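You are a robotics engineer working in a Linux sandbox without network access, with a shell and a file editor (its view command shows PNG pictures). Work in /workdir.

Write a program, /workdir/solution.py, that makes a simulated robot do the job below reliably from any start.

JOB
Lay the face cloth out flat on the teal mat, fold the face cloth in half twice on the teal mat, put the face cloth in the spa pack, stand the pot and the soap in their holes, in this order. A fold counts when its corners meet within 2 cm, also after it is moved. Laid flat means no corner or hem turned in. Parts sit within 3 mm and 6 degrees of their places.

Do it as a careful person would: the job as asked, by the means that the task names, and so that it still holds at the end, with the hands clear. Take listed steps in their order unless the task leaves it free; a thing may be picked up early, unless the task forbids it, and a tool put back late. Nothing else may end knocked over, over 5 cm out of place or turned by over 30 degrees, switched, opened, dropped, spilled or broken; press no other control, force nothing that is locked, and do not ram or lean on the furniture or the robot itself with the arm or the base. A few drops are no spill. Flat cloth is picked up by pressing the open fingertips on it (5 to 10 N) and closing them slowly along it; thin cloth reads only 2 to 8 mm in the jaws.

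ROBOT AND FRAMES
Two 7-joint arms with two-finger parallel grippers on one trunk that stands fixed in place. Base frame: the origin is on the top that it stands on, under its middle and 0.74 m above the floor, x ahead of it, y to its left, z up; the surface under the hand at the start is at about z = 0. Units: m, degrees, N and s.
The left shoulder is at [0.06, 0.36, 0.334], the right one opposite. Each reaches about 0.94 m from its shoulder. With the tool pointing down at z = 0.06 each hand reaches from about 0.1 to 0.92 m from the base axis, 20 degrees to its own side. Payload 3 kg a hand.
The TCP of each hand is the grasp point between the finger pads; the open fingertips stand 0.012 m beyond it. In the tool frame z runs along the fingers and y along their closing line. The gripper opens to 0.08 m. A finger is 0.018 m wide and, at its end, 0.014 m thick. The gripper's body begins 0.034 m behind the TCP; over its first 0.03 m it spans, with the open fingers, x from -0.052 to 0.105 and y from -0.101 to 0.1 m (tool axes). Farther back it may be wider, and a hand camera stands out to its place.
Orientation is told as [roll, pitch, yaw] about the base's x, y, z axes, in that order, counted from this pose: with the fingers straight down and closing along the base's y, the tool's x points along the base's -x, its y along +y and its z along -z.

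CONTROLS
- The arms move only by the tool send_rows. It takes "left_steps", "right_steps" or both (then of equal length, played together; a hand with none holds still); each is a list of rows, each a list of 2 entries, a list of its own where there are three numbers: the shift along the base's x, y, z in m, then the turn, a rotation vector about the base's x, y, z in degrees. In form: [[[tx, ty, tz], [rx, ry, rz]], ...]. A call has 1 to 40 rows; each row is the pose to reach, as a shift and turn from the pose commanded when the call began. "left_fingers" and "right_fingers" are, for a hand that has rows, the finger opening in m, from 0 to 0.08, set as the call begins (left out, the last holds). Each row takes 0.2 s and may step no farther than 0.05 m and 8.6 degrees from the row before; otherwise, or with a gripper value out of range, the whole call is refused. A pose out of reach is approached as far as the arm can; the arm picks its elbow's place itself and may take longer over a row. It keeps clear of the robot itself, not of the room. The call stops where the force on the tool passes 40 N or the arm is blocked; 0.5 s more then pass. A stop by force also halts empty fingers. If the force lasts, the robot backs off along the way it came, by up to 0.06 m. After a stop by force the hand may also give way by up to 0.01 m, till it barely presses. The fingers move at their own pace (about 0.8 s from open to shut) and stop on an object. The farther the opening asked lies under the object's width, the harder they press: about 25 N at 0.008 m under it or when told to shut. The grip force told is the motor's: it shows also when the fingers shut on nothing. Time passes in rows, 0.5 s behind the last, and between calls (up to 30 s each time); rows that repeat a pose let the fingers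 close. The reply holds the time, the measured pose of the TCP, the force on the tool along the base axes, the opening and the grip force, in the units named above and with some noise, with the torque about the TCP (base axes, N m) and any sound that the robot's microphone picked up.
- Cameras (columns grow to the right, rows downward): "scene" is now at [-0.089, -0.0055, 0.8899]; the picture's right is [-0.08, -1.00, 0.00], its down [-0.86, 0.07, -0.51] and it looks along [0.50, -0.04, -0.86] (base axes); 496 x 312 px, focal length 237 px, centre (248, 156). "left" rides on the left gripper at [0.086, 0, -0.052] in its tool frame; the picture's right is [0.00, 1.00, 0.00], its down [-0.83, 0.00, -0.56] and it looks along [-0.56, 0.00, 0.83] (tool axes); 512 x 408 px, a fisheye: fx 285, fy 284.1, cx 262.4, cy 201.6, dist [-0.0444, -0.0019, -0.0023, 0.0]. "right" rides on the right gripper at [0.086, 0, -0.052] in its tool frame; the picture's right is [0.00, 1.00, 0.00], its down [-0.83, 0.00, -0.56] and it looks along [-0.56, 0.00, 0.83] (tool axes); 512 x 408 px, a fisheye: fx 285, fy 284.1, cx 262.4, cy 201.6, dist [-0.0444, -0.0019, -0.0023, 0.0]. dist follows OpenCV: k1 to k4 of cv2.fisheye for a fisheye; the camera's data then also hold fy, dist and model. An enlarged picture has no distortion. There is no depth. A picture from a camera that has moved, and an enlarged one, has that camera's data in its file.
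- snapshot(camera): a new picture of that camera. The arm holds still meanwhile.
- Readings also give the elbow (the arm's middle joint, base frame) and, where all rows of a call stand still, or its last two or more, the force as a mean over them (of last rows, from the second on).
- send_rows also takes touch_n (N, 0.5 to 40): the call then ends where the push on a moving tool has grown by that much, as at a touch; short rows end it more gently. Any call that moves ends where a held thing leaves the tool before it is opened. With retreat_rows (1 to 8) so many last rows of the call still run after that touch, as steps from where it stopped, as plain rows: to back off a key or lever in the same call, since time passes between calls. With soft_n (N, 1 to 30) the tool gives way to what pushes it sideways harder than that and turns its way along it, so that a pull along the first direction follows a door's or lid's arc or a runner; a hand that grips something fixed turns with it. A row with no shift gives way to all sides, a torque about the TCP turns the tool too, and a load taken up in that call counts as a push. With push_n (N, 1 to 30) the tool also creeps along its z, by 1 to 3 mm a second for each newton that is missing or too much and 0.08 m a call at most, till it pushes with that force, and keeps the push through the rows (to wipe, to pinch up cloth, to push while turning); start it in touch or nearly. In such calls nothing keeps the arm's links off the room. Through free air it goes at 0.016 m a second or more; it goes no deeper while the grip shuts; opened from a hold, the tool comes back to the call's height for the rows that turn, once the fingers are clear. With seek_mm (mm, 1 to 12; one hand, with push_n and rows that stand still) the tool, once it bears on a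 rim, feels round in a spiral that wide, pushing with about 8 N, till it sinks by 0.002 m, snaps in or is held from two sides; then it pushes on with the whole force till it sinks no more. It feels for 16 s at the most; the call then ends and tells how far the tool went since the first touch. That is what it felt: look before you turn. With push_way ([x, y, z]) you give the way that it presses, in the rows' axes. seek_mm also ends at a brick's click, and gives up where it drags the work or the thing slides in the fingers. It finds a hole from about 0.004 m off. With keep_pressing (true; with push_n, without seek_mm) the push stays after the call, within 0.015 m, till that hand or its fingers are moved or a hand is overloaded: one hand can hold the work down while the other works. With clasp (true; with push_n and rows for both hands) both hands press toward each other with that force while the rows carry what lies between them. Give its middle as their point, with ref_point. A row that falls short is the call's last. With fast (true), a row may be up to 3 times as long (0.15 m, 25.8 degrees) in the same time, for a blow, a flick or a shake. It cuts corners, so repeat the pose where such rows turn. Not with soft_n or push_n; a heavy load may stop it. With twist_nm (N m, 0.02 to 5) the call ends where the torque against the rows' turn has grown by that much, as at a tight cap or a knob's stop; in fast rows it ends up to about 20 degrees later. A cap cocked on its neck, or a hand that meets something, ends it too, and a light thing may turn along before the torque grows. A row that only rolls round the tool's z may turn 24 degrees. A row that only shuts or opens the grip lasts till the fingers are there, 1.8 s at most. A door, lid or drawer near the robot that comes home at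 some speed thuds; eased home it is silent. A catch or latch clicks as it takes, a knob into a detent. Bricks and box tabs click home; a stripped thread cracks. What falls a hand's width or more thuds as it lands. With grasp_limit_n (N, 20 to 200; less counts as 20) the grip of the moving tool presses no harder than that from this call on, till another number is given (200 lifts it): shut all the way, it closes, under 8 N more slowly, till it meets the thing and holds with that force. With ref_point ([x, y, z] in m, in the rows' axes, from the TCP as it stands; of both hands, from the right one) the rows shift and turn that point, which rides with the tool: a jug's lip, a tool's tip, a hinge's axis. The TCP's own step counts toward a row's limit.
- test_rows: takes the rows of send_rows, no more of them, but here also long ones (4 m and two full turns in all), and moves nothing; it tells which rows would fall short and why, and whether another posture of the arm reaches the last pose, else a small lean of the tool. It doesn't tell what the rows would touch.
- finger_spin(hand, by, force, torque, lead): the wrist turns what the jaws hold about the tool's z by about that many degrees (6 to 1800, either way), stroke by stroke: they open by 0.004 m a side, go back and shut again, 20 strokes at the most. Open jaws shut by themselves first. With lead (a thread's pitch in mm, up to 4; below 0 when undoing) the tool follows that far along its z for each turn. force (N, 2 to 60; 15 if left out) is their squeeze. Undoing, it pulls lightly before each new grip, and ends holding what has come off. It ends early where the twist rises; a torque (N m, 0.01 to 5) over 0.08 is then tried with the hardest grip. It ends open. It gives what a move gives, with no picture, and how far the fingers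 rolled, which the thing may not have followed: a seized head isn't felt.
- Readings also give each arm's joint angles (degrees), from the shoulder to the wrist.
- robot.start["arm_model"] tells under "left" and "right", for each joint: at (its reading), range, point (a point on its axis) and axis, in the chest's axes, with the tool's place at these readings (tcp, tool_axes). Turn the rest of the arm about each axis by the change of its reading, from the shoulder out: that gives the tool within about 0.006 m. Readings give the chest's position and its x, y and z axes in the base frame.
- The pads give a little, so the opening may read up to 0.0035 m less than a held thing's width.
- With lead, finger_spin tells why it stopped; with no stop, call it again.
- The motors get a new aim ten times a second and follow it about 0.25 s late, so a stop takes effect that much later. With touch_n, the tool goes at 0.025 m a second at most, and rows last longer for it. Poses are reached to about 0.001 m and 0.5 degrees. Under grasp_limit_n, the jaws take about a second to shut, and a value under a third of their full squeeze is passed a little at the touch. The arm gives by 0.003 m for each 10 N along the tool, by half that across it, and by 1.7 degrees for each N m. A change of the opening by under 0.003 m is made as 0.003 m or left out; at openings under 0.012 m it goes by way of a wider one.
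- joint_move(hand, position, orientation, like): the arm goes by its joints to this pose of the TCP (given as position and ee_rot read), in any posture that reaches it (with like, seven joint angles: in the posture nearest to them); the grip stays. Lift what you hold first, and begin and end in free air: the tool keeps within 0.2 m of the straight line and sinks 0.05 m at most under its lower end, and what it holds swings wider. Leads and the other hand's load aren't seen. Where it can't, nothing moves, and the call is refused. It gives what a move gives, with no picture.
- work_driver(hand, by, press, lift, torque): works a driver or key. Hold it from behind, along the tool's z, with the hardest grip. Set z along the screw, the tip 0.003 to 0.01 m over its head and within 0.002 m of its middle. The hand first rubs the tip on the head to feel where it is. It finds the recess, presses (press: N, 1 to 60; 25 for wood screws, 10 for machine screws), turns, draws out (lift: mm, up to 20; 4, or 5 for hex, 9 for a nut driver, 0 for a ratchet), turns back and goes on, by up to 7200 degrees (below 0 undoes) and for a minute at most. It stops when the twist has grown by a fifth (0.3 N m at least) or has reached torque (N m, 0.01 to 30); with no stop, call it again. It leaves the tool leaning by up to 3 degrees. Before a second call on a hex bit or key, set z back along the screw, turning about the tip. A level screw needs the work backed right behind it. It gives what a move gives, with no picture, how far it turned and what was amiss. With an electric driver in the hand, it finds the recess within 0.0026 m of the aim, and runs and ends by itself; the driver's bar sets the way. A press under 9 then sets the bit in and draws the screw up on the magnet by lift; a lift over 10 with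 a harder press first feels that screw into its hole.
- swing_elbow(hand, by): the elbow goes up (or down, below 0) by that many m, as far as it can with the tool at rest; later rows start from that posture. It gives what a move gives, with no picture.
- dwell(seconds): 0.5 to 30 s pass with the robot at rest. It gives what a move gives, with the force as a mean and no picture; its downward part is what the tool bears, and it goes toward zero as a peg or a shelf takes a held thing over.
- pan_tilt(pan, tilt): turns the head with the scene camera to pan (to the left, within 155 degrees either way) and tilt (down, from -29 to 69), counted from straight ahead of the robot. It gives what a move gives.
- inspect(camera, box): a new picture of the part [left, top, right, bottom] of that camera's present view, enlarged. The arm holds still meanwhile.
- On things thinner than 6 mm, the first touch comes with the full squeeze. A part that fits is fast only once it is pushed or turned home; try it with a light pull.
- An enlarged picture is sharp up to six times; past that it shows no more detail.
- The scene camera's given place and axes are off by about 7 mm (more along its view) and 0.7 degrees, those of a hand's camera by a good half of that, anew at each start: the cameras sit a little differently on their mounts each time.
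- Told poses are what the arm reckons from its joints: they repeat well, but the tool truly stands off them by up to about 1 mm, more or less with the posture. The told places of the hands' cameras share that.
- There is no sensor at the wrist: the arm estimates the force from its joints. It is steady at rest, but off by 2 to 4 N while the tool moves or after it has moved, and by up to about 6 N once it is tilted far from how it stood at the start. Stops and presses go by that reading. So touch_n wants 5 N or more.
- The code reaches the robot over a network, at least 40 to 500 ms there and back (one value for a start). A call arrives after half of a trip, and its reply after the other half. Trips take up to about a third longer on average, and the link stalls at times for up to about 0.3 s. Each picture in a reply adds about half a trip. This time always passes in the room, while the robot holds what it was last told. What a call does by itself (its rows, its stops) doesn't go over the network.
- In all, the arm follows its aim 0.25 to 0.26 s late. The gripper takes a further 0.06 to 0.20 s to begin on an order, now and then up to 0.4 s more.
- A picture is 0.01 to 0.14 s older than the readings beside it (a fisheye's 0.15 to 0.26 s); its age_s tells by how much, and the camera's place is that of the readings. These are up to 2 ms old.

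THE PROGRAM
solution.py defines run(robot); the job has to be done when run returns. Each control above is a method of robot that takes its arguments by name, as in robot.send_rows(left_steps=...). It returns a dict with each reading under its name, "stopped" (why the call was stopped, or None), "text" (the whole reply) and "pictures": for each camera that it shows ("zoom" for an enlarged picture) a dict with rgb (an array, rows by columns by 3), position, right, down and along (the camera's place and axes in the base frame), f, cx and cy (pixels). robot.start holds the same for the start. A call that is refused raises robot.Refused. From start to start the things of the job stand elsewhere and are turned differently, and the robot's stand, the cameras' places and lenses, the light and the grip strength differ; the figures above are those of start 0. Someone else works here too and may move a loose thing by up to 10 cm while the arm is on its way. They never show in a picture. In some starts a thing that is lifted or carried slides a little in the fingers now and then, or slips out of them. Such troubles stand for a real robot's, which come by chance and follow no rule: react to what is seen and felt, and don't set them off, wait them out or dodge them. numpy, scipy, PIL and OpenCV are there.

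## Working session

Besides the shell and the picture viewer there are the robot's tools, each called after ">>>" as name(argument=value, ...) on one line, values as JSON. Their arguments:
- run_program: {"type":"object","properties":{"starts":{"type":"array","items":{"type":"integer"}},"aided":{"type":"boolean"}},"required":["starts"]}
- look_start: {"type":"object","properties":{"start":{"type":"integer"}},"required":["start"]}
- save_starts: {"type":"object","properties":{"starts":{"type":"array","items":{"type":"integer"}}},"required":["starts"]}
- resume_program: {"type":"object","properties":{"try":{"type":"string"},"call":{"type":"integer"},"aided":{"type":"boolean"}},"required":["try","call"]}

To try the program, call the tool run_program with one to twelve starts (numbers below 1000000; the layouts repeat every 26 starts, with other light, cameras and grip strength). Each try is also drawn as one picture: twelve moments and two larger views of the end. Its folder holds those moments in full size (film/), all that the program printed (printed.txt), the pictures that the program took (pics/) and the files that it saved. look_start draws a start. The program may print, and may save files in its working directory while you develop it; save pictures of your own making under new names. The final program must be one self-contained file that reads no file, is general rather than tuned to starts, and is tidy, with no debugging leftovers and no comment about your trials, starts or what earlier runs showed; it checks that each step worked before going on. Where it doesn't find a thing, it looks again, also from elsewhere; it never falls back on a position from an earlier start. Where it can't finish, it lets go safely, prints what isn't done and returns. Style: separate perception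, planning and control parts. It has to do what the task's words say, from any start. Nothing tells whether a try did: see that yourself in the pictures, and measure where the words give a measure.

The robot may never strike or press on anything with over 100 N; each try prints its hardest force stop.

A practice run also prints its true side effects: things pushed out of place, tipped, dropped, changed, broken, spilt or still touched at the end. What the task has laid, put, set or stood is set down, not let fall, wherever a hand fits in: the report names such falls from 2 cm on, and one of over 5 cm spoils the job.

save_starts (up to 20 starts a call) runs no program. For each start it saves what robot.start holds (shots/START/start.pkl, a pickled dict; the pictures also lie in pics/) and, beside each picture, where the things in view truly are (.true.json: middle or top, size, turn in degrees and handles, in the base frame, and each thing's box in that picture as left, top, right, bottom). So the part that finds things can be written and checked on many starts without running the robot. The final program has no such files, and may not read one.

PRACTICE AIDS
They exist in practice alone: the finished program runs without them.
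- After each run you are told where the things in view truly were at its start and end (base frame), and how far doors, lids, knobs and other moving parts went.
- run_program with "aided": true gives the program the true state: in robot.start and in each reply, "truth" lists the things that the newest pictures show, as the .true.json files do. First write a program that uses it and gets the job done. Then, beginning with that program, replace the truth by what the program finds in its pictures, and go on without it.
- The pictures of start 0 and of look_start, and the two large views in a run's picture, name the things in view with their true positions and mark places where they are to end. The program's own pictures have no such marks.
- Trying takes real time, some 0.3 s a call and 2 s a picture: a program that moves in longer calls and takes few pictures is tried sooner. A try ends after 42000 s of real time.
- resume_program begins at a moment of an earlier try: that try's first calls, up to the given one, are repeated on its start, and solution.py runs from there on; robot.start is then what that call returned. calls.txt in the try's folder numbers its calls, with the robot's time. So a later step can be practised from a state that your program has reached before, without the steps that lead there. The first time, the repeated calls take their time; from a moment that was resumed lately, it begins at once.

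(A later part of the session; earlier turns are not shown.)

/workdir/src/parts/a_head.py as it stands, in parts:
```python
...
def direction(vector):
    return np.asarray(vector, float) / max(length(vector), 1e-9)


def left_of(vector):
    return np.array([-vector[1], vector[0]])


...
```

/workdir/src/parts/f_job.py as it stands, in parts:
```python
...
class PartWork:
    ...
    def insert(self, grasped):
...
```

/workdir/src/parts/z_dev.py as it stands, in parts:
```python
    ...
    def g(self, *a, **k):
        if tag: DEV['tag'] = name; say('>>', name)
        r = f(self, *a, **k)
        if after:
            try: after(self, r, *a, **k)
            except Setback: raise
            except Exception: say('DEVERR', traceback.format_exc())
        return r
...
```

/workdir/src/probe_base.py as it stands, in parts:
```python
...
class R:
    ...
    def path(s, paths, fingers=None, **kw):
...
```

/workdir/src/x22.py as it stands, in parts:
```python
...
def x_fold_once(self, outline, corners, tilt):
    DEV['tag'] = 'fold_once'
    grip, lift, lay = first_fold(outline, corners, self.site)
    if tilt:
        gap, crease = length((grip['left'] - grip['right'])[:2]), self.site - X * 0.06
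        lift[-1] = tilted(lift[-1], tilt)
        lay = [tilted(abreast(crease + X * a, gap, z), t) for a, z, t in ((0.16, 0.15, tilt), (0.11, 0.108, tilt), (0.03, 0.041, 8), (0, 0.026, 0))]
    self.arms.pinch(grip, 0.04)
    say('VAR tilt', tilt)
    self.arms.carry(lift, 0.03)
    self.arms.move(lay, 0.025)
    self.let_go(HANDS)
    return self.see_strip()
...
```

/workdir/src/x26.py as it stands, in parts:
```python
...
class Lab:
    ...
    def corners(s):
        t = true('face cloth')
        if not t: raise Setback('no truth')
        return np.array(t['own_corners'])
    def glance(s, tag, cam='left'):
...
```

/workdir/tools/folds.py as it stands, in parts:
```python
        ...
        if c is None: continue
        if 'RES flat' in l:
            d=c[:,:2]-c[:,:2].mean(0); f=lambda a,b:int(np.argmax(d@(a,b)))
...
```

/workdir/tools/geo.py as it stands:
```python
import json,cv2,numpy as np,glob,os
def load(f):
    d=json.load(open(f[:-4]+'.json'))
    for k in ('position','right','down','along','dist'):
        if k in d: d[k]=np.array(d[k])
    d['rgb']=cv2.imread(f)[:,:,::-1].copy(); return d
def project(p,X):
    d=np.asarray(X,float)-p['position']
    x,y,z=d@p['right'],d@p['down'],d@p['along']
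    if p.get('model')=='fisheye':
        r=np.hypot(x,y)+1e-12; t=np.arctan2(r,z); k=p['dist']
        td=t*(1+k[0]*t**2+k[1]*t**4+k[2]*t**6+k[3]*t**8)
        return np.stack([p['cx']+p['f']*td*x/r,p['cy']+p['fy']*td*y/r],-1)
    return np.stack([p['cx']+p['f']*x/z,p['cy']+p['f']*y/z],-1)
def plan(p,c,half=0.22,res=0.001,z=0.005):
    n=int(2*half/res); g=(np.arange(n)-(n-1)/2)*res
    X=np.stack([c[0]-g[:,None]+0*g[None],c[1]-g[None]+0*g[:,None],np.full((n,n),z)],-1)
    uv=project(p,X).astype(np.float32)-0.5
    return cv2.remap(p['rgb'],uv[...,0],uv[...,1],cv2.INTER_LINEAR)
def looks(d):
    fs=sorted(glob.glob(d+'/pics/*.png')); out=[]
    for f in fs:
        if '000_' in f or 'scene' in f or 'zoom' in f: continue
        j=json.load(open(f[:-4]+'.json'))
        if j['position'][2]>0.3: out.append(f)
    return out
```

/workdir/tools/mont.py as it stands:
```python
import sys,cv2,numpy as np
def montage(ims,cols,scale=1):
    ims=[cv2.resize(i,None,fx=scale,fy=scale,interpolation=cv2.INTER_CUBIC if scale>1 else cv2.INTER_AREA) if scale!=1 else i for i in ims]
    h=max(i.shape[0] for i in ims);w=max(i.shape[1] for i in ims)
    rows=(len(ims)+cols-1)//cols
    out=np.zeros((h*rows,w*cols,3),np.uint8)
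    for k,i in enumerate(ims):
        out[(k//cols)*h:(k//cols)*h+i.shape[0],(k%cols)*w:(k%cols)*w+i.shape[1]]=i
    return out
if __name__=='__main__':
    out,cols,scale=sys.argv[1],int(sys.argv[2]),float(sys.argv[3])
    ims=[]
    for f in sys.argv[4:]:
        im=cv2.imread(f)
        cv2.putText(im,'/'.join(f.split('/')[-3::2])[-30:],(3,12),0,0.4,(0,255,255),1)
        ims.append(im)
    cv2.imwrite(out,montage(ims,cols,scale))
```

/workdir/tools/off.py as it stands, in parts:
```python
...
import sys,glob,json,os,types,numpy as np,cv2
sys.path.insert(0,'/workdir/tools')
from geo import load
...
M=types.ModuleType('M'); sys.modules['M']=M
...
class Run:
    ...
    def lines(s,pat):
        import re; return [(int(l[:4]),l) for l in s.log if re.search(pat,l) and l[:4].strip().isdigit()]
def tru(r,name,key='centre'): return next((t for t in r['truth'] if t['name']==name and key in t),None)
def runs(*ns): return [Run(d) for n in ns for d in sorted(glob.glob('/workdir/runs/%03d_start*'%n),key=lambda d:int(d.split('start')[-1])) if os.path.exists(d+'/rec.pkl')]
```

View /workdir/view/m.png

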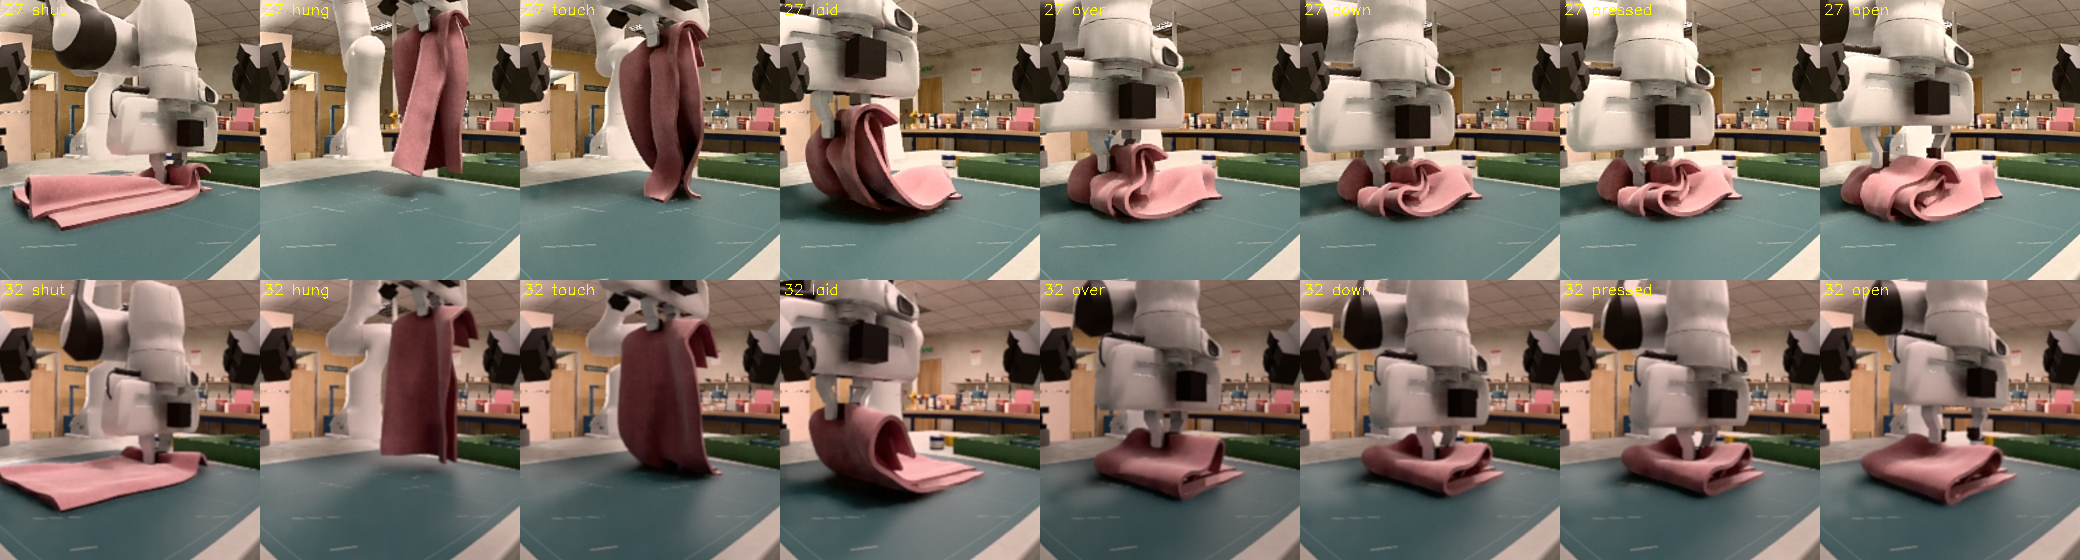

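```bash
cd /workdir; grep -n -A12 'def first_fold' src/parts21/d_plan.py | head -16; cat > /tmp/pred.py <<'E'
import sys,re; sys.path.insert(0,'/workdir/tools')
from off import *
mm=lambda v:np.round(np.asarray(v)*1000).astype(int).tolist()
def cloth(R,n):
    for r in [r for r in R.rec if r['n']<=n][::-1][:4]:
        t=tru(r,'face cloth')
        if t: return np.array(t['own_corners']),t
    return None,None
rows=[];ims=[]
for R in runs(21,22,26):
    flat=None
    for n,l in R.lines('RES (flat|fold1)| pinch l.* r |VAR tilt'):
        if 'RES flat' in l:
            flat,_=cloth(R,n); d=flat[:,:2]-flat[:,:2].mean(0); f=lambda a,b:int(np.argmax(d@(a,b))); order=[f(-1,-1),f(1,-1),f(1,1),f(-1,1)]; g=None; tilt=0; nf=n
        elif flat is None: continue
        elif 'VAR tilt' in l: tilt=int(l.split()[-1])
        elif 'pinch' in l: g=np.array([list(map(int,m)) for m in re.findall(r'\[(-?\d+), (-?\d+), -?\d+\]',l)])/1000; w=re.findall(r'w(\d+\.\d)',l)
        elif g is not None:
            c,t=cloth(R,n); ay=M.direction(g[0]-g[1]); ax=-M.left_of(ay); A=np.array([ax,ay])
            br,tr,tl,bl=(flat[order,:2]-g.mean(0))@A.T
            pl=(-bl[0]-tl[0],bl[1]-tl[1]); pr=(-br[0]-tr[0],br[1]-tr[1])
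            q=c[order,:2]; ay=M.direction(q[2]+q[3]-q[0]-q[1]); A=np.array([-M.left_of(ay),ay])
            rows.append((''.join(map(str,order)),R.d[-12:].split('/')[-1][:3],R.start,tilt,mm(pl),mm(pr),mm(A@(q[3]-q[2])),mm(A@(q[0]-q[1])),round(t['top_z']*1000),mm([tl[0]-bl[0],tr[0]-br[0],bl[1]-br[1],tl[1]-tr[1]]),w)); flat=None
for r in sorted(rows): print(re.sub(', ',',','%s %s %2d t%2d pred %s %s got %s %s top %d sides %s %s'%(r[:-1]+('/'.join(r[-1]),))))
E
python3 /tmp/pred.py
```

```text
175:def first_fold(outline, corners, site):
176-    """Lift the cloth by the middles of its side hems and lay it down double, the crease nearest."""
177-    frame = square_frame(corners)
178-    local = frame.local(corners)
179-    grips = []
180-    for side, ahead in ((1, 0.004), (-1, 0.006)):
181-        middle = frame.world(local[local[:, 1] * side > 0].mean(0) + (ahead, -side * 0.018))
182-        out = frame.axes[1] * side
183-        grips.append(middle - out * max(0.012 - outline.reach(middle, out), 0))
184-    grip = Hold(*grips, X, True).waypoint
185-    gap, crease = length(grips[0] - grips[1]), site - X * 0.06
186-    lift = [at_height(grip, 0.10), at_height(grip, 0.17), abreast(crease + X * 0.19, gap, 0.175)]
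187-    return grip, lift, [abreast(crease + X * ahead, gap, z) for ahead, z in ((0.16, 0.15), (0.03, 0.041), (0, 0.026))]
0123 022  6 t 0 pred [1,-3] [-1,1] got [-8,-2] [-8,-6] top 35 sides [296,294,296,300] 4.3/4.3
0123 022  8 t35 pred [4,-14] [3,-7] got [-3,-7] [-1,-8] top 29 sides [299,294,293,300] 3.8/3.8
0123 026 28 t 0 pred [4,-3] [-1,-9] got [-9,-6] [-18,-8] top 30 sides [299,296,303,297] 4.0/4.7
0123 026 33 t 0 pred [4,-4] [0,-12] got [-13,-4] [-14,-8] top 39 sides [296,298,304,296] 4.4/4.4
0123 026 33 t 0 pred [6,-10] [0,-4] got [1,-10] [-14,-12] top 30 sides [296,294,294,300] 4.6/4.2
0123 026 34 t 0 pred [4,-5] [5,-9] got [-9,-6] [-13,-8] top 31 sides [296,299,303,299] 4.0/4.0
0321 026 31 t 0 pred [6,-7] [1,-16] got [-18,-6] [-8,-9] top 19 sides [294,301,302,293] 4.7/4.7
1032 022  3 t35 pred [0,17] [5,12] got [-11,9] [-17,10] top 30 sides [300,290,302,297] 3.8/4.2
1032 022  9 t35 pred [0,11] [2,7] got [-8,11] [-11,12] top 36 sides [297,297,303,299] 4.0/4.0
1032 022 12 t35 pred [2,2] [3,6] got [-9,7] [-11,8] top 29 sides [300,297,298,302] 4.9/3.8
1032 026 26 t 0 pred [3,5] [4,14] got [-12,6] [-17,8] top 23 sides [294,299,294,302] 4.1/4.1
1230 021  1 t 0 pred [5,12] [12,6] got [-10,9] [-9,4] top 17 sides [297,299,302,296] 4.5/4.5
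1230 021  2 t 0 pred [6,1] [15,6] got [-10,19] [17,15] top 18 sides [296,297,295,300] 4.9/3.5
1230 021  3 t 0 pred [8,6] [16,10] got [-8,13] [11,13] top 17 sides [300,294,297,301] 4.2/4.2
1230 021  4 t 0 pred [11,5] [16,8] got [-5,20] [25,17] top 33 sides [301,296,297,300] 4.6/4.3
1230 021  5 t 0 pred [7,18] [14,11] got [-9,15] [6,14] top 17 sides [302,291,301,295] 4.3/4.6
1230 021  7 t 0 pred [5,9] [13,7] got [-5,15] [9,15] top 17 sides [294,300,298,297] 4.6/6.2
1230 021  9 t 0 pred [7,3] [16,9] got [-4,15] [25,12] top 33 sides [297,293,295,301] 4.3/4.0
1230 021 10 t 0 pred [14,5] [12,8] got [-1,7] [-10,6] top 18 sides [297,301,296,299] 4.1/4.3
1230 021 12 t 0 pred [7,3] [10,4] got [-9,13] [-3,9] top 18 sides [300,297,297,298] 4.0/4.1
1230 022  0 t 0 pred [5,1] [0,2] got [-11,4] [-12,1] top 18 sides [298,301,299,300] 4.4/4.6
1230 022  1 t35 pred [2,6] [1,13] got [-12,7] [-13,6] top 19 sides [296,297,292,299] 4.8/4.5
1230 022  2 t55 pred [1,1] [10,9] got [-10,2] [-10,2] top 17 sides [301,298,294,302] 4.9/4.6
1230 022  3 t 0 pred [4,-2] [2,2] got [-11,3] [-14,0] top 18 sides [300,294,296,300] 4.2/4.2
1230 022  4 t35 pred [5,9] [4,5] got [-7,4] [-11,3] top 18 sides [297,298,302,298] 4.6/5.0
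1230 022  5 t55 pred [4,-2] [4,1] got [-8,3] [-10,1] top 29 sides [290,302,298,301] 4.3/4.3
1230 022  7 t55 pred [6,-4] [3,-5] got [-6,-1] [-8,-2] top 31 sides [299,296,300,298] 4.6/4.6
1230 022  8 t55 pred [6,-6] [1,-4] got [-8,3] [-10,0] top 29 sides [297,298,298,300] 4.0/4.2
1230 022 10 t35 pred [2,-1] [3,5] got [4,3] [-7,2] top 17 sides [298,295,294,300] 4.1/4.3
1230 022 12 t 0 pred [5,2] [3,9] got [-9,6] [-16,4] top 19 sides [298,301,296,302] 4.1/4.7
1230 026 26 t 0 pred [3,5] [4,10] got [-8,7] [-13,4] top 18 sides [295,300,296,301] 4.4/4.8
1230 026 28 t 0 pred [3,1] [-1,4] got [-9,4] [-17,4] top 19 sides [298,298,298,301] 4.0/4.0
1230 026 30 t 0 pred [3,1] [3,9] got [-6,4] [-14,5] top 18 sides [298,301,294,302] 4.1/4.2
1230 026 30 t 0 pred [4,-1] [4,2] got [-12,6] [-12,3] top 19 sides [300,296,297,300] 4.2/4.2
1230 026 31 t 0 pred [1,2] [2,6] got [-11,4] [-12,1] top 28 sides [294,300,297,300] 4.7/4.4
1230 026 32 t 0 pred [-1,1] [0,8] got [-20,4] [-13,4] top 21 sides [299,298,294,301] 4.2/4.8
1230 026 32 t 0 pred [2,-6] [0,-3] got [-7,1] [-14,-1] top 18 sides [300,298,296,299] 4.2/4.2
1230 026 34 t 0 pred [6,-5] [2,0] got [-9,2] [-15,2] top 18 sides [299,297,297,302] 4.2/4.3
1230 026 35 t 0 pred [5,-4] [6,2] got [-2,2] [-7,2] top 17 sides [301,296,296,302] 4.3/4.5
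1230 026 36 t 0 pred [2,5] [2,-1] got [-8,2] [-14,-1] top 18 sides [298,300,302,296] 3.9/4.3
1230 026 36 t 0 pred [3,2] [2,8] got [-10,5] [-14,4] top 21 sides [298,299,295,301] 3.9/4.3
1230 026 38 t 0 pred [2,5] [4,9] got [-7,5] [-14,3] top 20 sides [297,300,297,301] 4.3/4.3
2103 022  5 t 0 pred [7,-7] [3,-9] got [-12,-6] [-10,-6] top 19 sides [299,295,300,298] 4.3/4.3
2103 022 10 t 0 pred [4,-8] [6,-14] got [-15,-6] [-9,-6] top 18 sides [298,302,300,294] 4.1/4.3
2103 026 33 t 0 pred [3,0] [1,-2] got [-15,-3] [-10,0] top 17 sides [301,299,298,296] 4.6/4.6
2103 026 38 t 0 pred [2,-9] [6,-5] got [-15,-5] [-8,-9] top 17 sides [299,298,296,300] 4.1/4.3
2301 022  5 t35 pred [3,-8] [3,-4] got [-12,-8] [-9,-7] top 32 sides [297,297,299,303] 4.1/4.1
2301 022  6 t35 pred [1,0] [1,4] got [-15,-4] [-11,-1] top 20 sides [297,298,298,302] 4.3/4.3
2301 022 10 t55 pred [4,-1] [5,-6] got [-9,-10] [-5,-7] top 36 sides [297,298,301,296] 4.8/4.1
2301 026 38 t 0 pred [6,-12] [5,-10] got [-11,-8] [-12,-7] top 33 sides [297,298,299,301] 4.1/4.1
3012 022  2 t 0 pred [0,8] [6,15] got [-10,8] [-11,9] top 17 sides [294,302,295,302] 4.6/4.6
3012 022  4 t55 pred [3,-1] [5,1] got [-6,3] [-4,5] top 32 sides [299,297,298,300] 4.6/4.6
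3012 022  9 t 0 pred [0,2] [4,10] got [-13,3] [-16,5] top 18 sides [296,302,292,300] 4.3/4.3
3012 026 27 t 0 pred [3,-1] [2,-1] got [-8,0] [-12,2] top 18 sides [299,298,299,299] 4.3/4.1
3012 026 36 t 0 pred [3,9] [5,6] got [-11,5] [-12,7] top 18 sides [296,300,299,296] 4.3/3.9
3210 022  8 t 0 pred [1,6] [3,-1] got [-11,6] [-14,4] top 37 sides [298,296,302,295] 3.8/4.0
3210 026 26 t 0 pred [0,13] [3,12] got [-9,6] [-9,9] top 33 sides [297,292,297,296] 4.1/4.1
3210 026 29 t 0 pred [3,9] [6,2] got [-14,6] [-12,5] top 29 sides [298,297,303,296] 4.1/4.1
```

```bash
cd /workdir; ls; wc -l src/parts/*.py src/x26.py; ls runs | tail -15; nproc
```

```text
__pycache__
lab
pics
queue.txt
runs
shots
solution.py
src
start0
tools
view
  145 src/parts/a_head.py
  316 src/parts/b_see.py
  145 src/parts/c_cloth.py
  267 src/parts/d_plan.py
  310 src/parts/e_arms.py
  399 src/parts/f_job.py
   98 src/parts/z_dev.py
  177 src/x26.py
 1857 total
023_start2
024_start2
025_start2
026_start26
026_start27
026_start28
026_start29
026_start30
026_start31
026_start32
026_start33
026_start34
026_start35
026_start36
026_start38
2
```

```bash
cd /workdir; cat src/parts/a_head.py src/parts/b_see.py
```

```text
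"""Lay the face cloth flat, fold it twice, put it in the spa pack, then stand the pot and the soap in it."""
import itertools
from contextlib import suppress
from dataclasses import dataclass, field, replace
from functools import cached_property

import cv2
import numpy as np
from scipy.ndimage import gaussian_filter1d, map_coordinates, maximum_filter1d
from scipy.optimize import least_squares
from scipy.spatial.transform import Rotation

# Sizes of the things, in metres. The first of two lengths runs along the thing's heading.
MAT = 0.39
CLOTH = 0.30
LAYER = 0.006
TRAY, TRAY_RIM = (0.19, 0.21), 0.04
PACK, PACK_RIM = (0.286, 0.212), 0.035
BAY = (-0.038, 0.0)
INSERT_TOP, HOLE_FLOOR = 0.022, 0.008
LID = 0.009

HANDS = ('left', 'right')
SHOULDER = {'left': np.array([0.06, 0.36]), 'right': np.array([0.06, -0.36])}
WORKSPACE = ((0.12, 0.74), (-0.62, 0.72))


class Setback(Exception):
    """A step did not come off."""


# ======================================================================================
# Plane geometry
# ======================================================================================

def unit(degrees):
    return np.array([np.cos(np.radians(degrees)), np.sin(np.radians(degrees))])


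def heading(vector):
    return float(np.degrees(np.arctan2(vector[1], vector[0])))


def length(vector):
    return float(np.linalg.norm(vector))


def direction(vector):
    return np.asarray(vector, float) / max(length(vector), 1e-9)


def left_of(vector):
    return np.array([-vector[1], vector[0]])


def nearest_turn(angle, target, period=360):
    """The angle, changed by whole periods to lie nearest to the target."""
    return target + (angle - target + period / 2) % period - period / 2


def raised(points, z):
    points = np.asarray(points, float)
    return np.concatenate([points, np.broadcast_to(z, points.shape[:-1])[..., None]], -1)


@dataclass(frozen=True)
class Frame:
    """Where a thing stands, how it is turned, and the height of its foot."""
    centre: np.ndarray
    yaw: float = 0.0
    z: float = 0.0

    @property
    def axes(self):
        return np.array([unit(self.yaw), unit(self.yaw + 90)])

    def world(self, local):
        return self.centre + np.asarray(local, float) @ self.axes

    def local(self, world):
        return (np.asarray(world, float) - self.centre) @ self.axes.T

    def covers(self, point, size):
        return bool((np.abs(self.local(point)) < np.asarray(size) / 2).all())


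def clearance(point, obstacles):
    return float(np.linalg.norm(obstacles - point, axis=1).min())


def box_corners(size):
    return np.array([(1, 1), (-1, 1), (-1, -1), (1, -1)]) * np.asarray(size) / 2


def box_outline(size, at=(0, 0), margin=0.003, step=0.003):
    """Points along the sides of a rectangle, and their outward normals."""
    points, normals = [], []
    corners = box_corners(size) + at
    for a, b in zip(corners, np.roll(corners, -1, 0)):
        along = np.arange(margin, length(b - a) - margin + 1e-9, step)
        points += [a + direction(b - a) * s for s in along]
        normals += [-left_of(direction(b - a))] * len(along)
    return np.array(points), np.array(normals)


def round_outline(diameter, at=(0, 0)):
    normals = np.array([unit(angle) for angle in range(0, 360, 6)])
    return normals * diameter / 2 + at, normals


def enclosing_box(points):
    """The smallest rectangle round the points, as a frame along its longer side, and its size."""
    centre, size, angle = cv2.minAreaRect(np.asarray(points, np.float32) * 1000)
    if size[0] < size[1]:
        size, angle = size[::-1], angle + 90
    return Frame(np.array(centre) / 1000, angle), np.array(size) / 1000


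@dataclass(frozen=True)
class Part:
    """A thing that is to stand in a hole of the pack. The jaw line, from the pack's heading, has room there."""
    name: str
    colour: str
    size: tuple
    height: float
    hole: tuple
    hole_size: tuple
    jaw_line: float

    @property
    def is_round(self):
        return self.size[0] == self.size[1]

    def outline(self):
        return round_outline(self.size[0]) if self.is_round else box_outline(self.size, step=0.002)

    def hole_outline(self):
        if self.is_round:
            return round_outline(self.hole_size[0], self.hole)
        return box_outline(self.hole_size, self.hole, step=0.002)


POT = Part('pot', 'blue', (0.035, 0.035), 0.032, (0.1033, -0.0516), (0.039, 0.039), 90)
SOAP = Part('soap', 'yellow', (0.033, 0.085), 0.027, (0.1033, 0.036), (0.037, 0.089), 0)


# ======================================================================================
# Perception
# ======================================================================================

@dataclass
class Camera:
    """What has been learnt about a camera: its colour cast and its shift and turn on its mount."""
    cast: np.ndarray = None
    mount: np.ndarray = field(default_factory=lambda: np.zeros(6))


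class Grid:
    """A level raster over the table; columns run along x and rows along y."""

    def __init__(self, xs, ys, cell):
        self.cell = cell
        self.xy = np.stack(np.meshgrid(np.arange(*xs, cell), np.arange(*ys, cell)), -1)

    @classmethod
    def around(cls, centre, half, cell):
        return cls(centre[0] + np.array([-half, half]), centre[1] + np.array([-half, half]), cell)

    def world(self, pixels):
        return self.xy[0, 0] + np.asarray(pixels, float) * self.cell

    def blobs(self, mask, least_area):
        """The outlines (counter-clockwise) and areas of the mask's patches, the largest first."""
        contours = cv2.findContours(mask.astype(np.uint8), cv2.RETR_EXTERNAL, cv2.CHAIN_APPROX_NONE)[0]
        found = [(self.world(c[::-1, 0]), cv2.contourArea(c) * self.cell ** 2) for c in contours]
        return sorted((blob for blob in found if blob[1] >= least_area), key=lambda blob: -blob[1])


TABLE = Grid(*WORKSPACE, 0.002)


class View:
    """One picture, with the means to look up what it shows at points of the base frame."""

    def __init__(self, picture, camera, wrist=None):
        self.picture, self.camera, self.wrist = picture, camera, wrist
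        self.rgb = np.asarray(picture['rgb'], np.float32)
        if camera.cast is None:
            camera.cast = self.colour_cast()

    def pose(self, mount=None):
        """The camera's place and its axes (as rows), put right for how it sits on its mount."""
        mount = self.camera.mount if mount is None else mount
        place = np.array(self.picture['position'], float)
        axes = np.array([self.picture[name] for name in ('right', 'down', 'along')], float)
        if self.wrist is None:
            return place, axes
        return place + self.wrist.apply(mount[:3]), Rotation.from_rotvec(self.wrist.apply(mount[3:])).apply(axes)

    @property
    def place(self):
        return self.pose()[0]

    def project(self, points):
        place, axes = self.pose()
        x, y, z = np.moveaxis((points - place) @ axes.T, -1, 0)
        lens = self.picture
        if lens.get('model') == 'fisheye':
            radius = np.hypot(x, y) + 1e-12
            angle = np.arctan2(radius, z)
            scale = angle * (1 + sum(k * angle ** (2 * i + 2) for i, k in enumerate(lens['dist']))) / radius
        else:
            scale = 1 / np.maximum(z, 1e-6)
        return np.stack([lens['cx'] + lens['f'] * x * scale, lens['cy'] + lens.get('fy', lens['f']) * y * scale], -1)

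    def sees(self, points):
        """Which points lie in the picture and clear of the hand's own fingers."""
        pixels = self.project(points)
        seen = ((pixels > 2) & (pixels < np.array(self.rgb.shape[1::-1]) - 2)).all(-1)
        if self.wrist is not None:
            rays = (points - self.place) @ self.wrist.as_matrix()
            seen &= rays[..., 0] < -1.15 * rays[..., 2]
            if self.picture.get('model') == 'fisheye':
                seen &= np.linalg.norm(pixels - (self.picture['cx'], self.picture['cy']), axis=-1) < 270
        return seen

    def sample(self, image, points):
        pixels = self.project(points) - 0.5
        return map_coordinates(image, [pixels[..., 1], pixels[..., 0]], order=1, mode='nearest')

    @cached_property
    def logs(self):
        return np.log(cv2.GaussianBlur(self.rgb, (0, 0), 0.7) + 8)

    def colour_cast(self):
        """The tint of the grey table top."""
        points = raised(TABLE.xy[::4, ::4].reshape(-1, 2), 0)
        points = points[self.sees(points)]
        logs = np.stack([self.sample(self.logs[..., i], points) for i in range(3)], -1)
        tints = (logs[:, [0, 2]] - logs[:, [1]])[(logs[:, 1] > np.log(70)) & (logs.max(1) < np.log(255))]
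        cast = np.zeros(2)
        for radius in (0.2, 0.12, 0.06):
            near = tints[np.linalg.norm(tints - cast, axis=1) < radius]
            cast = np.median(near, 0) if len(near) else cast
        return cast

    @cached_property
    def light(self):
        return self.logs.mean(-1)

    @cached_property
    def red(self):
        return self.logs[..., 0] - self.logs[..., 1] - self.camera.cast[0]

    @cached_property
    def blue(self):
        return self.logs[..., 2] - self.logs[..., 1] - self.camera.cast[1]

    def shows(self, colour, points):
        """Which points show the given colour."""
        red, blue = self.sample(self.red, points), self.sample(self.blue, points)
        tests = {
            'pink': lambda: (red > 0.14) & (blue > -0.12),
            'teal': lambda: (red < -0.16) & (blue > -0.08),
            'green': lambda: (red < -0.04) & (blue < -0.13),
            'yellow': lambda: (red > 0.05) & (blue < -0.4),
            'blue': lambda: (blue > 0.15) & (blue + red > 0.05),
            'grey': lambda: np.hypot(red, blue) < 0.1,
        }
        return tests[colour]()

    def mask(self, colour, grid, z):
        points = raised(grid.xy, z)
        return self.shows(colour, points) & self.sees(points)

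    def steps(self, image, points, normals, reach):
        """How far along each level normal the image falls off most steeply, and by how much."""
        offsets = np.linspace(-reach, reach, 41)
        profiles = self.sample(image, points[:, None] + offsets[None, :, None] * raised(normals, 0)[:, None])
        pixel = np.median(np.linalg.norm(points - self.place, axis=1)) / self.picture['f']
        spread = max(0.8 * pixel / (offsets[1] - offsets[0]), 1.0)
        fall = -gaussian_filter1d(profiles, spread, axis=1, order=1, mode='nearest')
        rows, best = np.arange(len(points)), fall[:, 1:-1].argmax(1) + 1
        before, peak, after = fall[rows, best - 1], fall[rows, best], fall[rows, best + 1]
        fraction = np.clip(0.5 * (before - after) / np.minimum(before - 2 * peak + after, -1e-9), -1, 1)
        strength = np.where((peak >= before) & (peak >= after), peak * spread * 2.5, 0)
        return offsets[best] + fraction * (offsets[1] - offsets[0]), strength


def tidy(mask, opening=3, closing=3):
    mask = cv2.morphologyEx(mask.astype(np.uint8), cv2.MORPH_OPEN, np.ones((opening, opening), np.uint8))
    return cv2.morphologyEx(mask, cv2.MORPH_CLOSE, np.ones((closing, closing), np.uint8))


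# ---- the mat, and the hand cameras by it ----

def find_mat(view):
    for outline, area in TABLE.blobs(tidy(view.mask('teal', TABLE, 0), 5), 0.5 * MAT ** 2):
        frame, size = enclosing_box(outline)
        if np.abs(size - MAT).max() < 0.04:
            return Frame(frame.centre, nearest_turn(frame.yaw, 0, 90))
    return None


def mat_edge_rays(view, mat, reach):
    """Rays to the mat's edge in the camera's axes, and the edge's normals in the mat's axes."""
    local, normals = box_outline((MAT, MAT), margin=0.012, step=0.006)
    points, outward = raised(mat.world(local), 0), normals @ mat.axes
    offsets, strength = view.steps(-view.logs[..., 0], points, outward, reach)
    points = points + raised(outward * offsets[:, None], 0)
    aside = raised(outward * 0.005, 0)
    good = (strength > 0.15) & view.sees(points + aside) & view.shows('teal', points - aside)
    good &= view.shows('grey', points + aside)
    place, axes = view.pose()
    return (points[good] - place) @ axes.T, normals[good]


def calibrate(views, mat):
    """Fit the mat's place and the cameras' seats to the mat's edges; the cameras are updated."""
    cameras = list({id(view.camera): view.camera for view in views}.values())
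    slots = [3 + 6 * [id(camera) for camera in cameras].index(id(view.camera)) for view in views]
    doubt = np.tile([0.004] * 3 + [0.007] * 3, len(cameras))
    state = np.concatenate([mat.centre, [np.radians(mat.yaw)], *[camera.mount for camera in cameras]])
    for reach in (0.02, 0.006, 0.003):
        edges = [mat_edge_rays(view, mat, reach) for view in views]

        def misfit(state):
            frame, misses = Frame(state[:2], np.degrees(state[2])), []
            for view, slot, (rays, normals) in zip(views, slots, edges):
                place, axes = view.pose(state[slot:slot + 6])
                rays = rays @ axes
                hits = place[:2] - rays[:, :2] * place[2] / rays[:, 2:]
                misses.append(((frame.local(hits) * normals).sum(1) - MAT / 2) / 0.0006)
            return np.concatenate(misses + [state[3:] / doubt])

        state = least_squares(misfit, state, loss='soft_l1' if reach > 0.01 else 'cauchy', x_scale=0.005).x
        mat = Frame(state[:2], np.degrees(state[2]))
        for view, slot in zip(views, slots):
            view.camera.mount = state[slot:slot + 6]
    misses = misfit(state)[:-len(doubt)]
    return mat if np.sum(np.abs(misses) < 2) > 40 * len(views) else None


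# ---- rigid things ----

@dataclass
class Edge:
    """The outline of a block or a hole between two heights; its image is high inside and low outside."""
    outline: tuple
    low: float
    high: float
    image: callable
    hollow: bool = False

    def trace(self, view, frame, reach):
        """The outline's points that the view shows: where they belong, their normals, and the rays' ends."""
        local, normals = self.outline
        points, outward = frame.world(local), normals @ frame.axes
        wall_shows = (((view.place[:2] - points) * outward).sum(1) > 0) != self.hollow
        points = raised(points, frame.z + np.where(wall_shows, self.low, self.high))
        offsets, strength = view.steps(self.image(view), points, outward, reach)
        found = strength > max(0.08, 0.3 * np.percentile(strength, 75))
        ends = points[found] + raised(outward * offsets[:, None], 0)[found]
        towards = view.place - ends
        return local[found], normals[found], ends[:, :2], towards[:, :2] / towards[:, 2:]


def fit_frame(views, frame, edge, reaches, turn=True, lift=False):
    """Move the frame till the edge matches the pictures; gives it and the share of the edge that fits."""
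    for reach in reaches:
        local, normals, ends, slopes = map(np.concatenate, zip(*[edge.trace(view, frame, reach) for view in views]))
        if len(local) < 12:
            return frame, 0.0

        def moved(change):
            return Frame(frame.centre + change[:2], frame.yaw + turn * change[2] * 1000, frame.z + lift * change[3])

        def misfit(change):
            seen = moved(change).local(ends + slopes * lift * change[3])
            return np.append(((seen - local) * normals).sum(1) - change[4], change[2:] * (0.01, 0.05, 1 + 3 * lift))

        fit = least_squares(misfit, np.zeros(5), loss='cauchy', f_scale=reach / 5, x_scale=0.001)
        frame = moved(fit.x)
    return frame, float(np.sum(np.abs(fit.fun[:-3]) < 0.0012) / (len(views) * len(edge.outline[0])))


def match_rim(grid, image, size, yaws):
    """The frame in which a rectangle's outline covers the highest mean of the image, and that mean."""
    half = int(length(size) / 2 / grid.cell) + 2
    image = np.pad(image.astype(np.float32), half)
    outline = box_outline(size, margin=0.012, step=grid.cell)[0]
    best = (None, -np.inf)
    for yaw in yaws:
        stencil = np.zeros((2 * half + 1,) * 2, np.float32)
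        columns, rows = np.rint(Frame(np.zeros(2), yaw).world(outline) / grid.cell + half).astype(int).T
        stencil[rows, columns] = 1
        _, score, _, spot = cv2.minMaxLoc(cv2.matchTemplate(image, stencil / stencil.sum(), cv2.TM_CCORR))
        if score > best[1]:
            best = (Frame(grid.world(spot), float(yaw)), score)
    return best


def find_tray(view, near):
    """The tray by its bright rim, headed to the left."""
    grid = Grid.around(near, 0.24, 0.002)
    points = raised(grid.xy, TRAY_RIM - 0.001)
    light = cv2.GaussianBlur(view.sample(view.light, points), (0, 0), 0.8)
    ridge = np.minimum(cv2.morphologyEx(light, cv2.MORPH_TOPHAT, np.ones((7, 7), np.uint8)), 0.2) * view.sees(points)
    frame, score = match_rim(grid, ridge, np.array(TRAY) - 0.004, np.arange(0, 180, 1.5))
    return frame if score > 0.07 else None


def find_pack(view):
    """The pack by its green walls, headed towards its end with the holes."""
    green = view.mask('green', TABLE, PACK_RIM - 0.004).astype(np.float32)
    frame, score = match_rim(TABLE, cv2.GaussianBlur(green, (0, 0), 1.5), np.array(PACK) - 0.005, range(0, 180, 3))
    if score < 0.3:
        return None
    end = np.array([(x, y) for x in (0.075, 0.128) for y in np.linspace(-0.08, 0.08, 17)])
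    teal = [view.shows('teal', raised(frame.world(end * sign), INSERT_TOP)).mean() for sign in (1, -1)]
    return Frame(frame.centre, frame.yaw + 180 * (teal[1] > teal[0])) if max(teal) > 0.25 else None


def hole_edge(part):
    return Edge(part.hole_outline(), HOLE_FLOOR, INSERT_TOP, lambda view: view.light, hollow=True)


def fit_pack(view, pack):
    """The pack's frame from a picture taken above it."""
    rim = Edge(box_outline(PACK, margin=0.01), 0, PACK_RIM, lambda view: -view.blue)
    pack, share = fit_frame([view], pack, rim, (0.012, 0.005, 0.003))
    return pack if share > 0.4 else None


def fit_hole(view, pack, part):
    """The pack's frame, put right so that the part's hole lies where a close picture shows it."""
    pack, share = fit_frame([view], pack, hole_edge(part), (0.007, 0.003, 0.002), turn=not part.is_round)
    return pack if share > 0.6 else None


def spot_part(view, part, z):
    """The part's rough frame, from the patches of its colour taken to lie at that height."""
    mask = view.mask(part.colour, TABLE, z)
    spread = cv2.dilate(mask.astype(np.uint8), np.ones((int(0.7 * max(part.size) / TABLE.cell),) * 2, np.uint8))
    count, labels = cv2.connectedComponents(spread)
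    patches = sorted((TABLE.xy[mask & (labels == label)] for label in range(1, count)), key=len, reverse=True)
    for patch in patches:
        frame, size = enclosing_box(patch)
        if len(patch) * TABLE.cell ** 2 > 0.15 * np.prod(part.size) and size[0] < max(part.size) + 0.05:
            return Frame(frame.centre, frame.yaw - 90, z - part.height)
    return None


def fit_part(views, part, frame, lift=False):
    """The frame of the upright part, and the share of its outline that fits."""
    if part.is_round:
        edge = Edge(part.outline(), part.height - LID, part.height, lambda view: view.blue - 0.5 * view.light)
    else:
        edge = Edge(part.outline(), 0, part.height, lambda view: -view.blue)
    return fit_frame(views, frame, edge, (0.009, 0.005, 0.003, 0.002), not part.is_round, lift)
```

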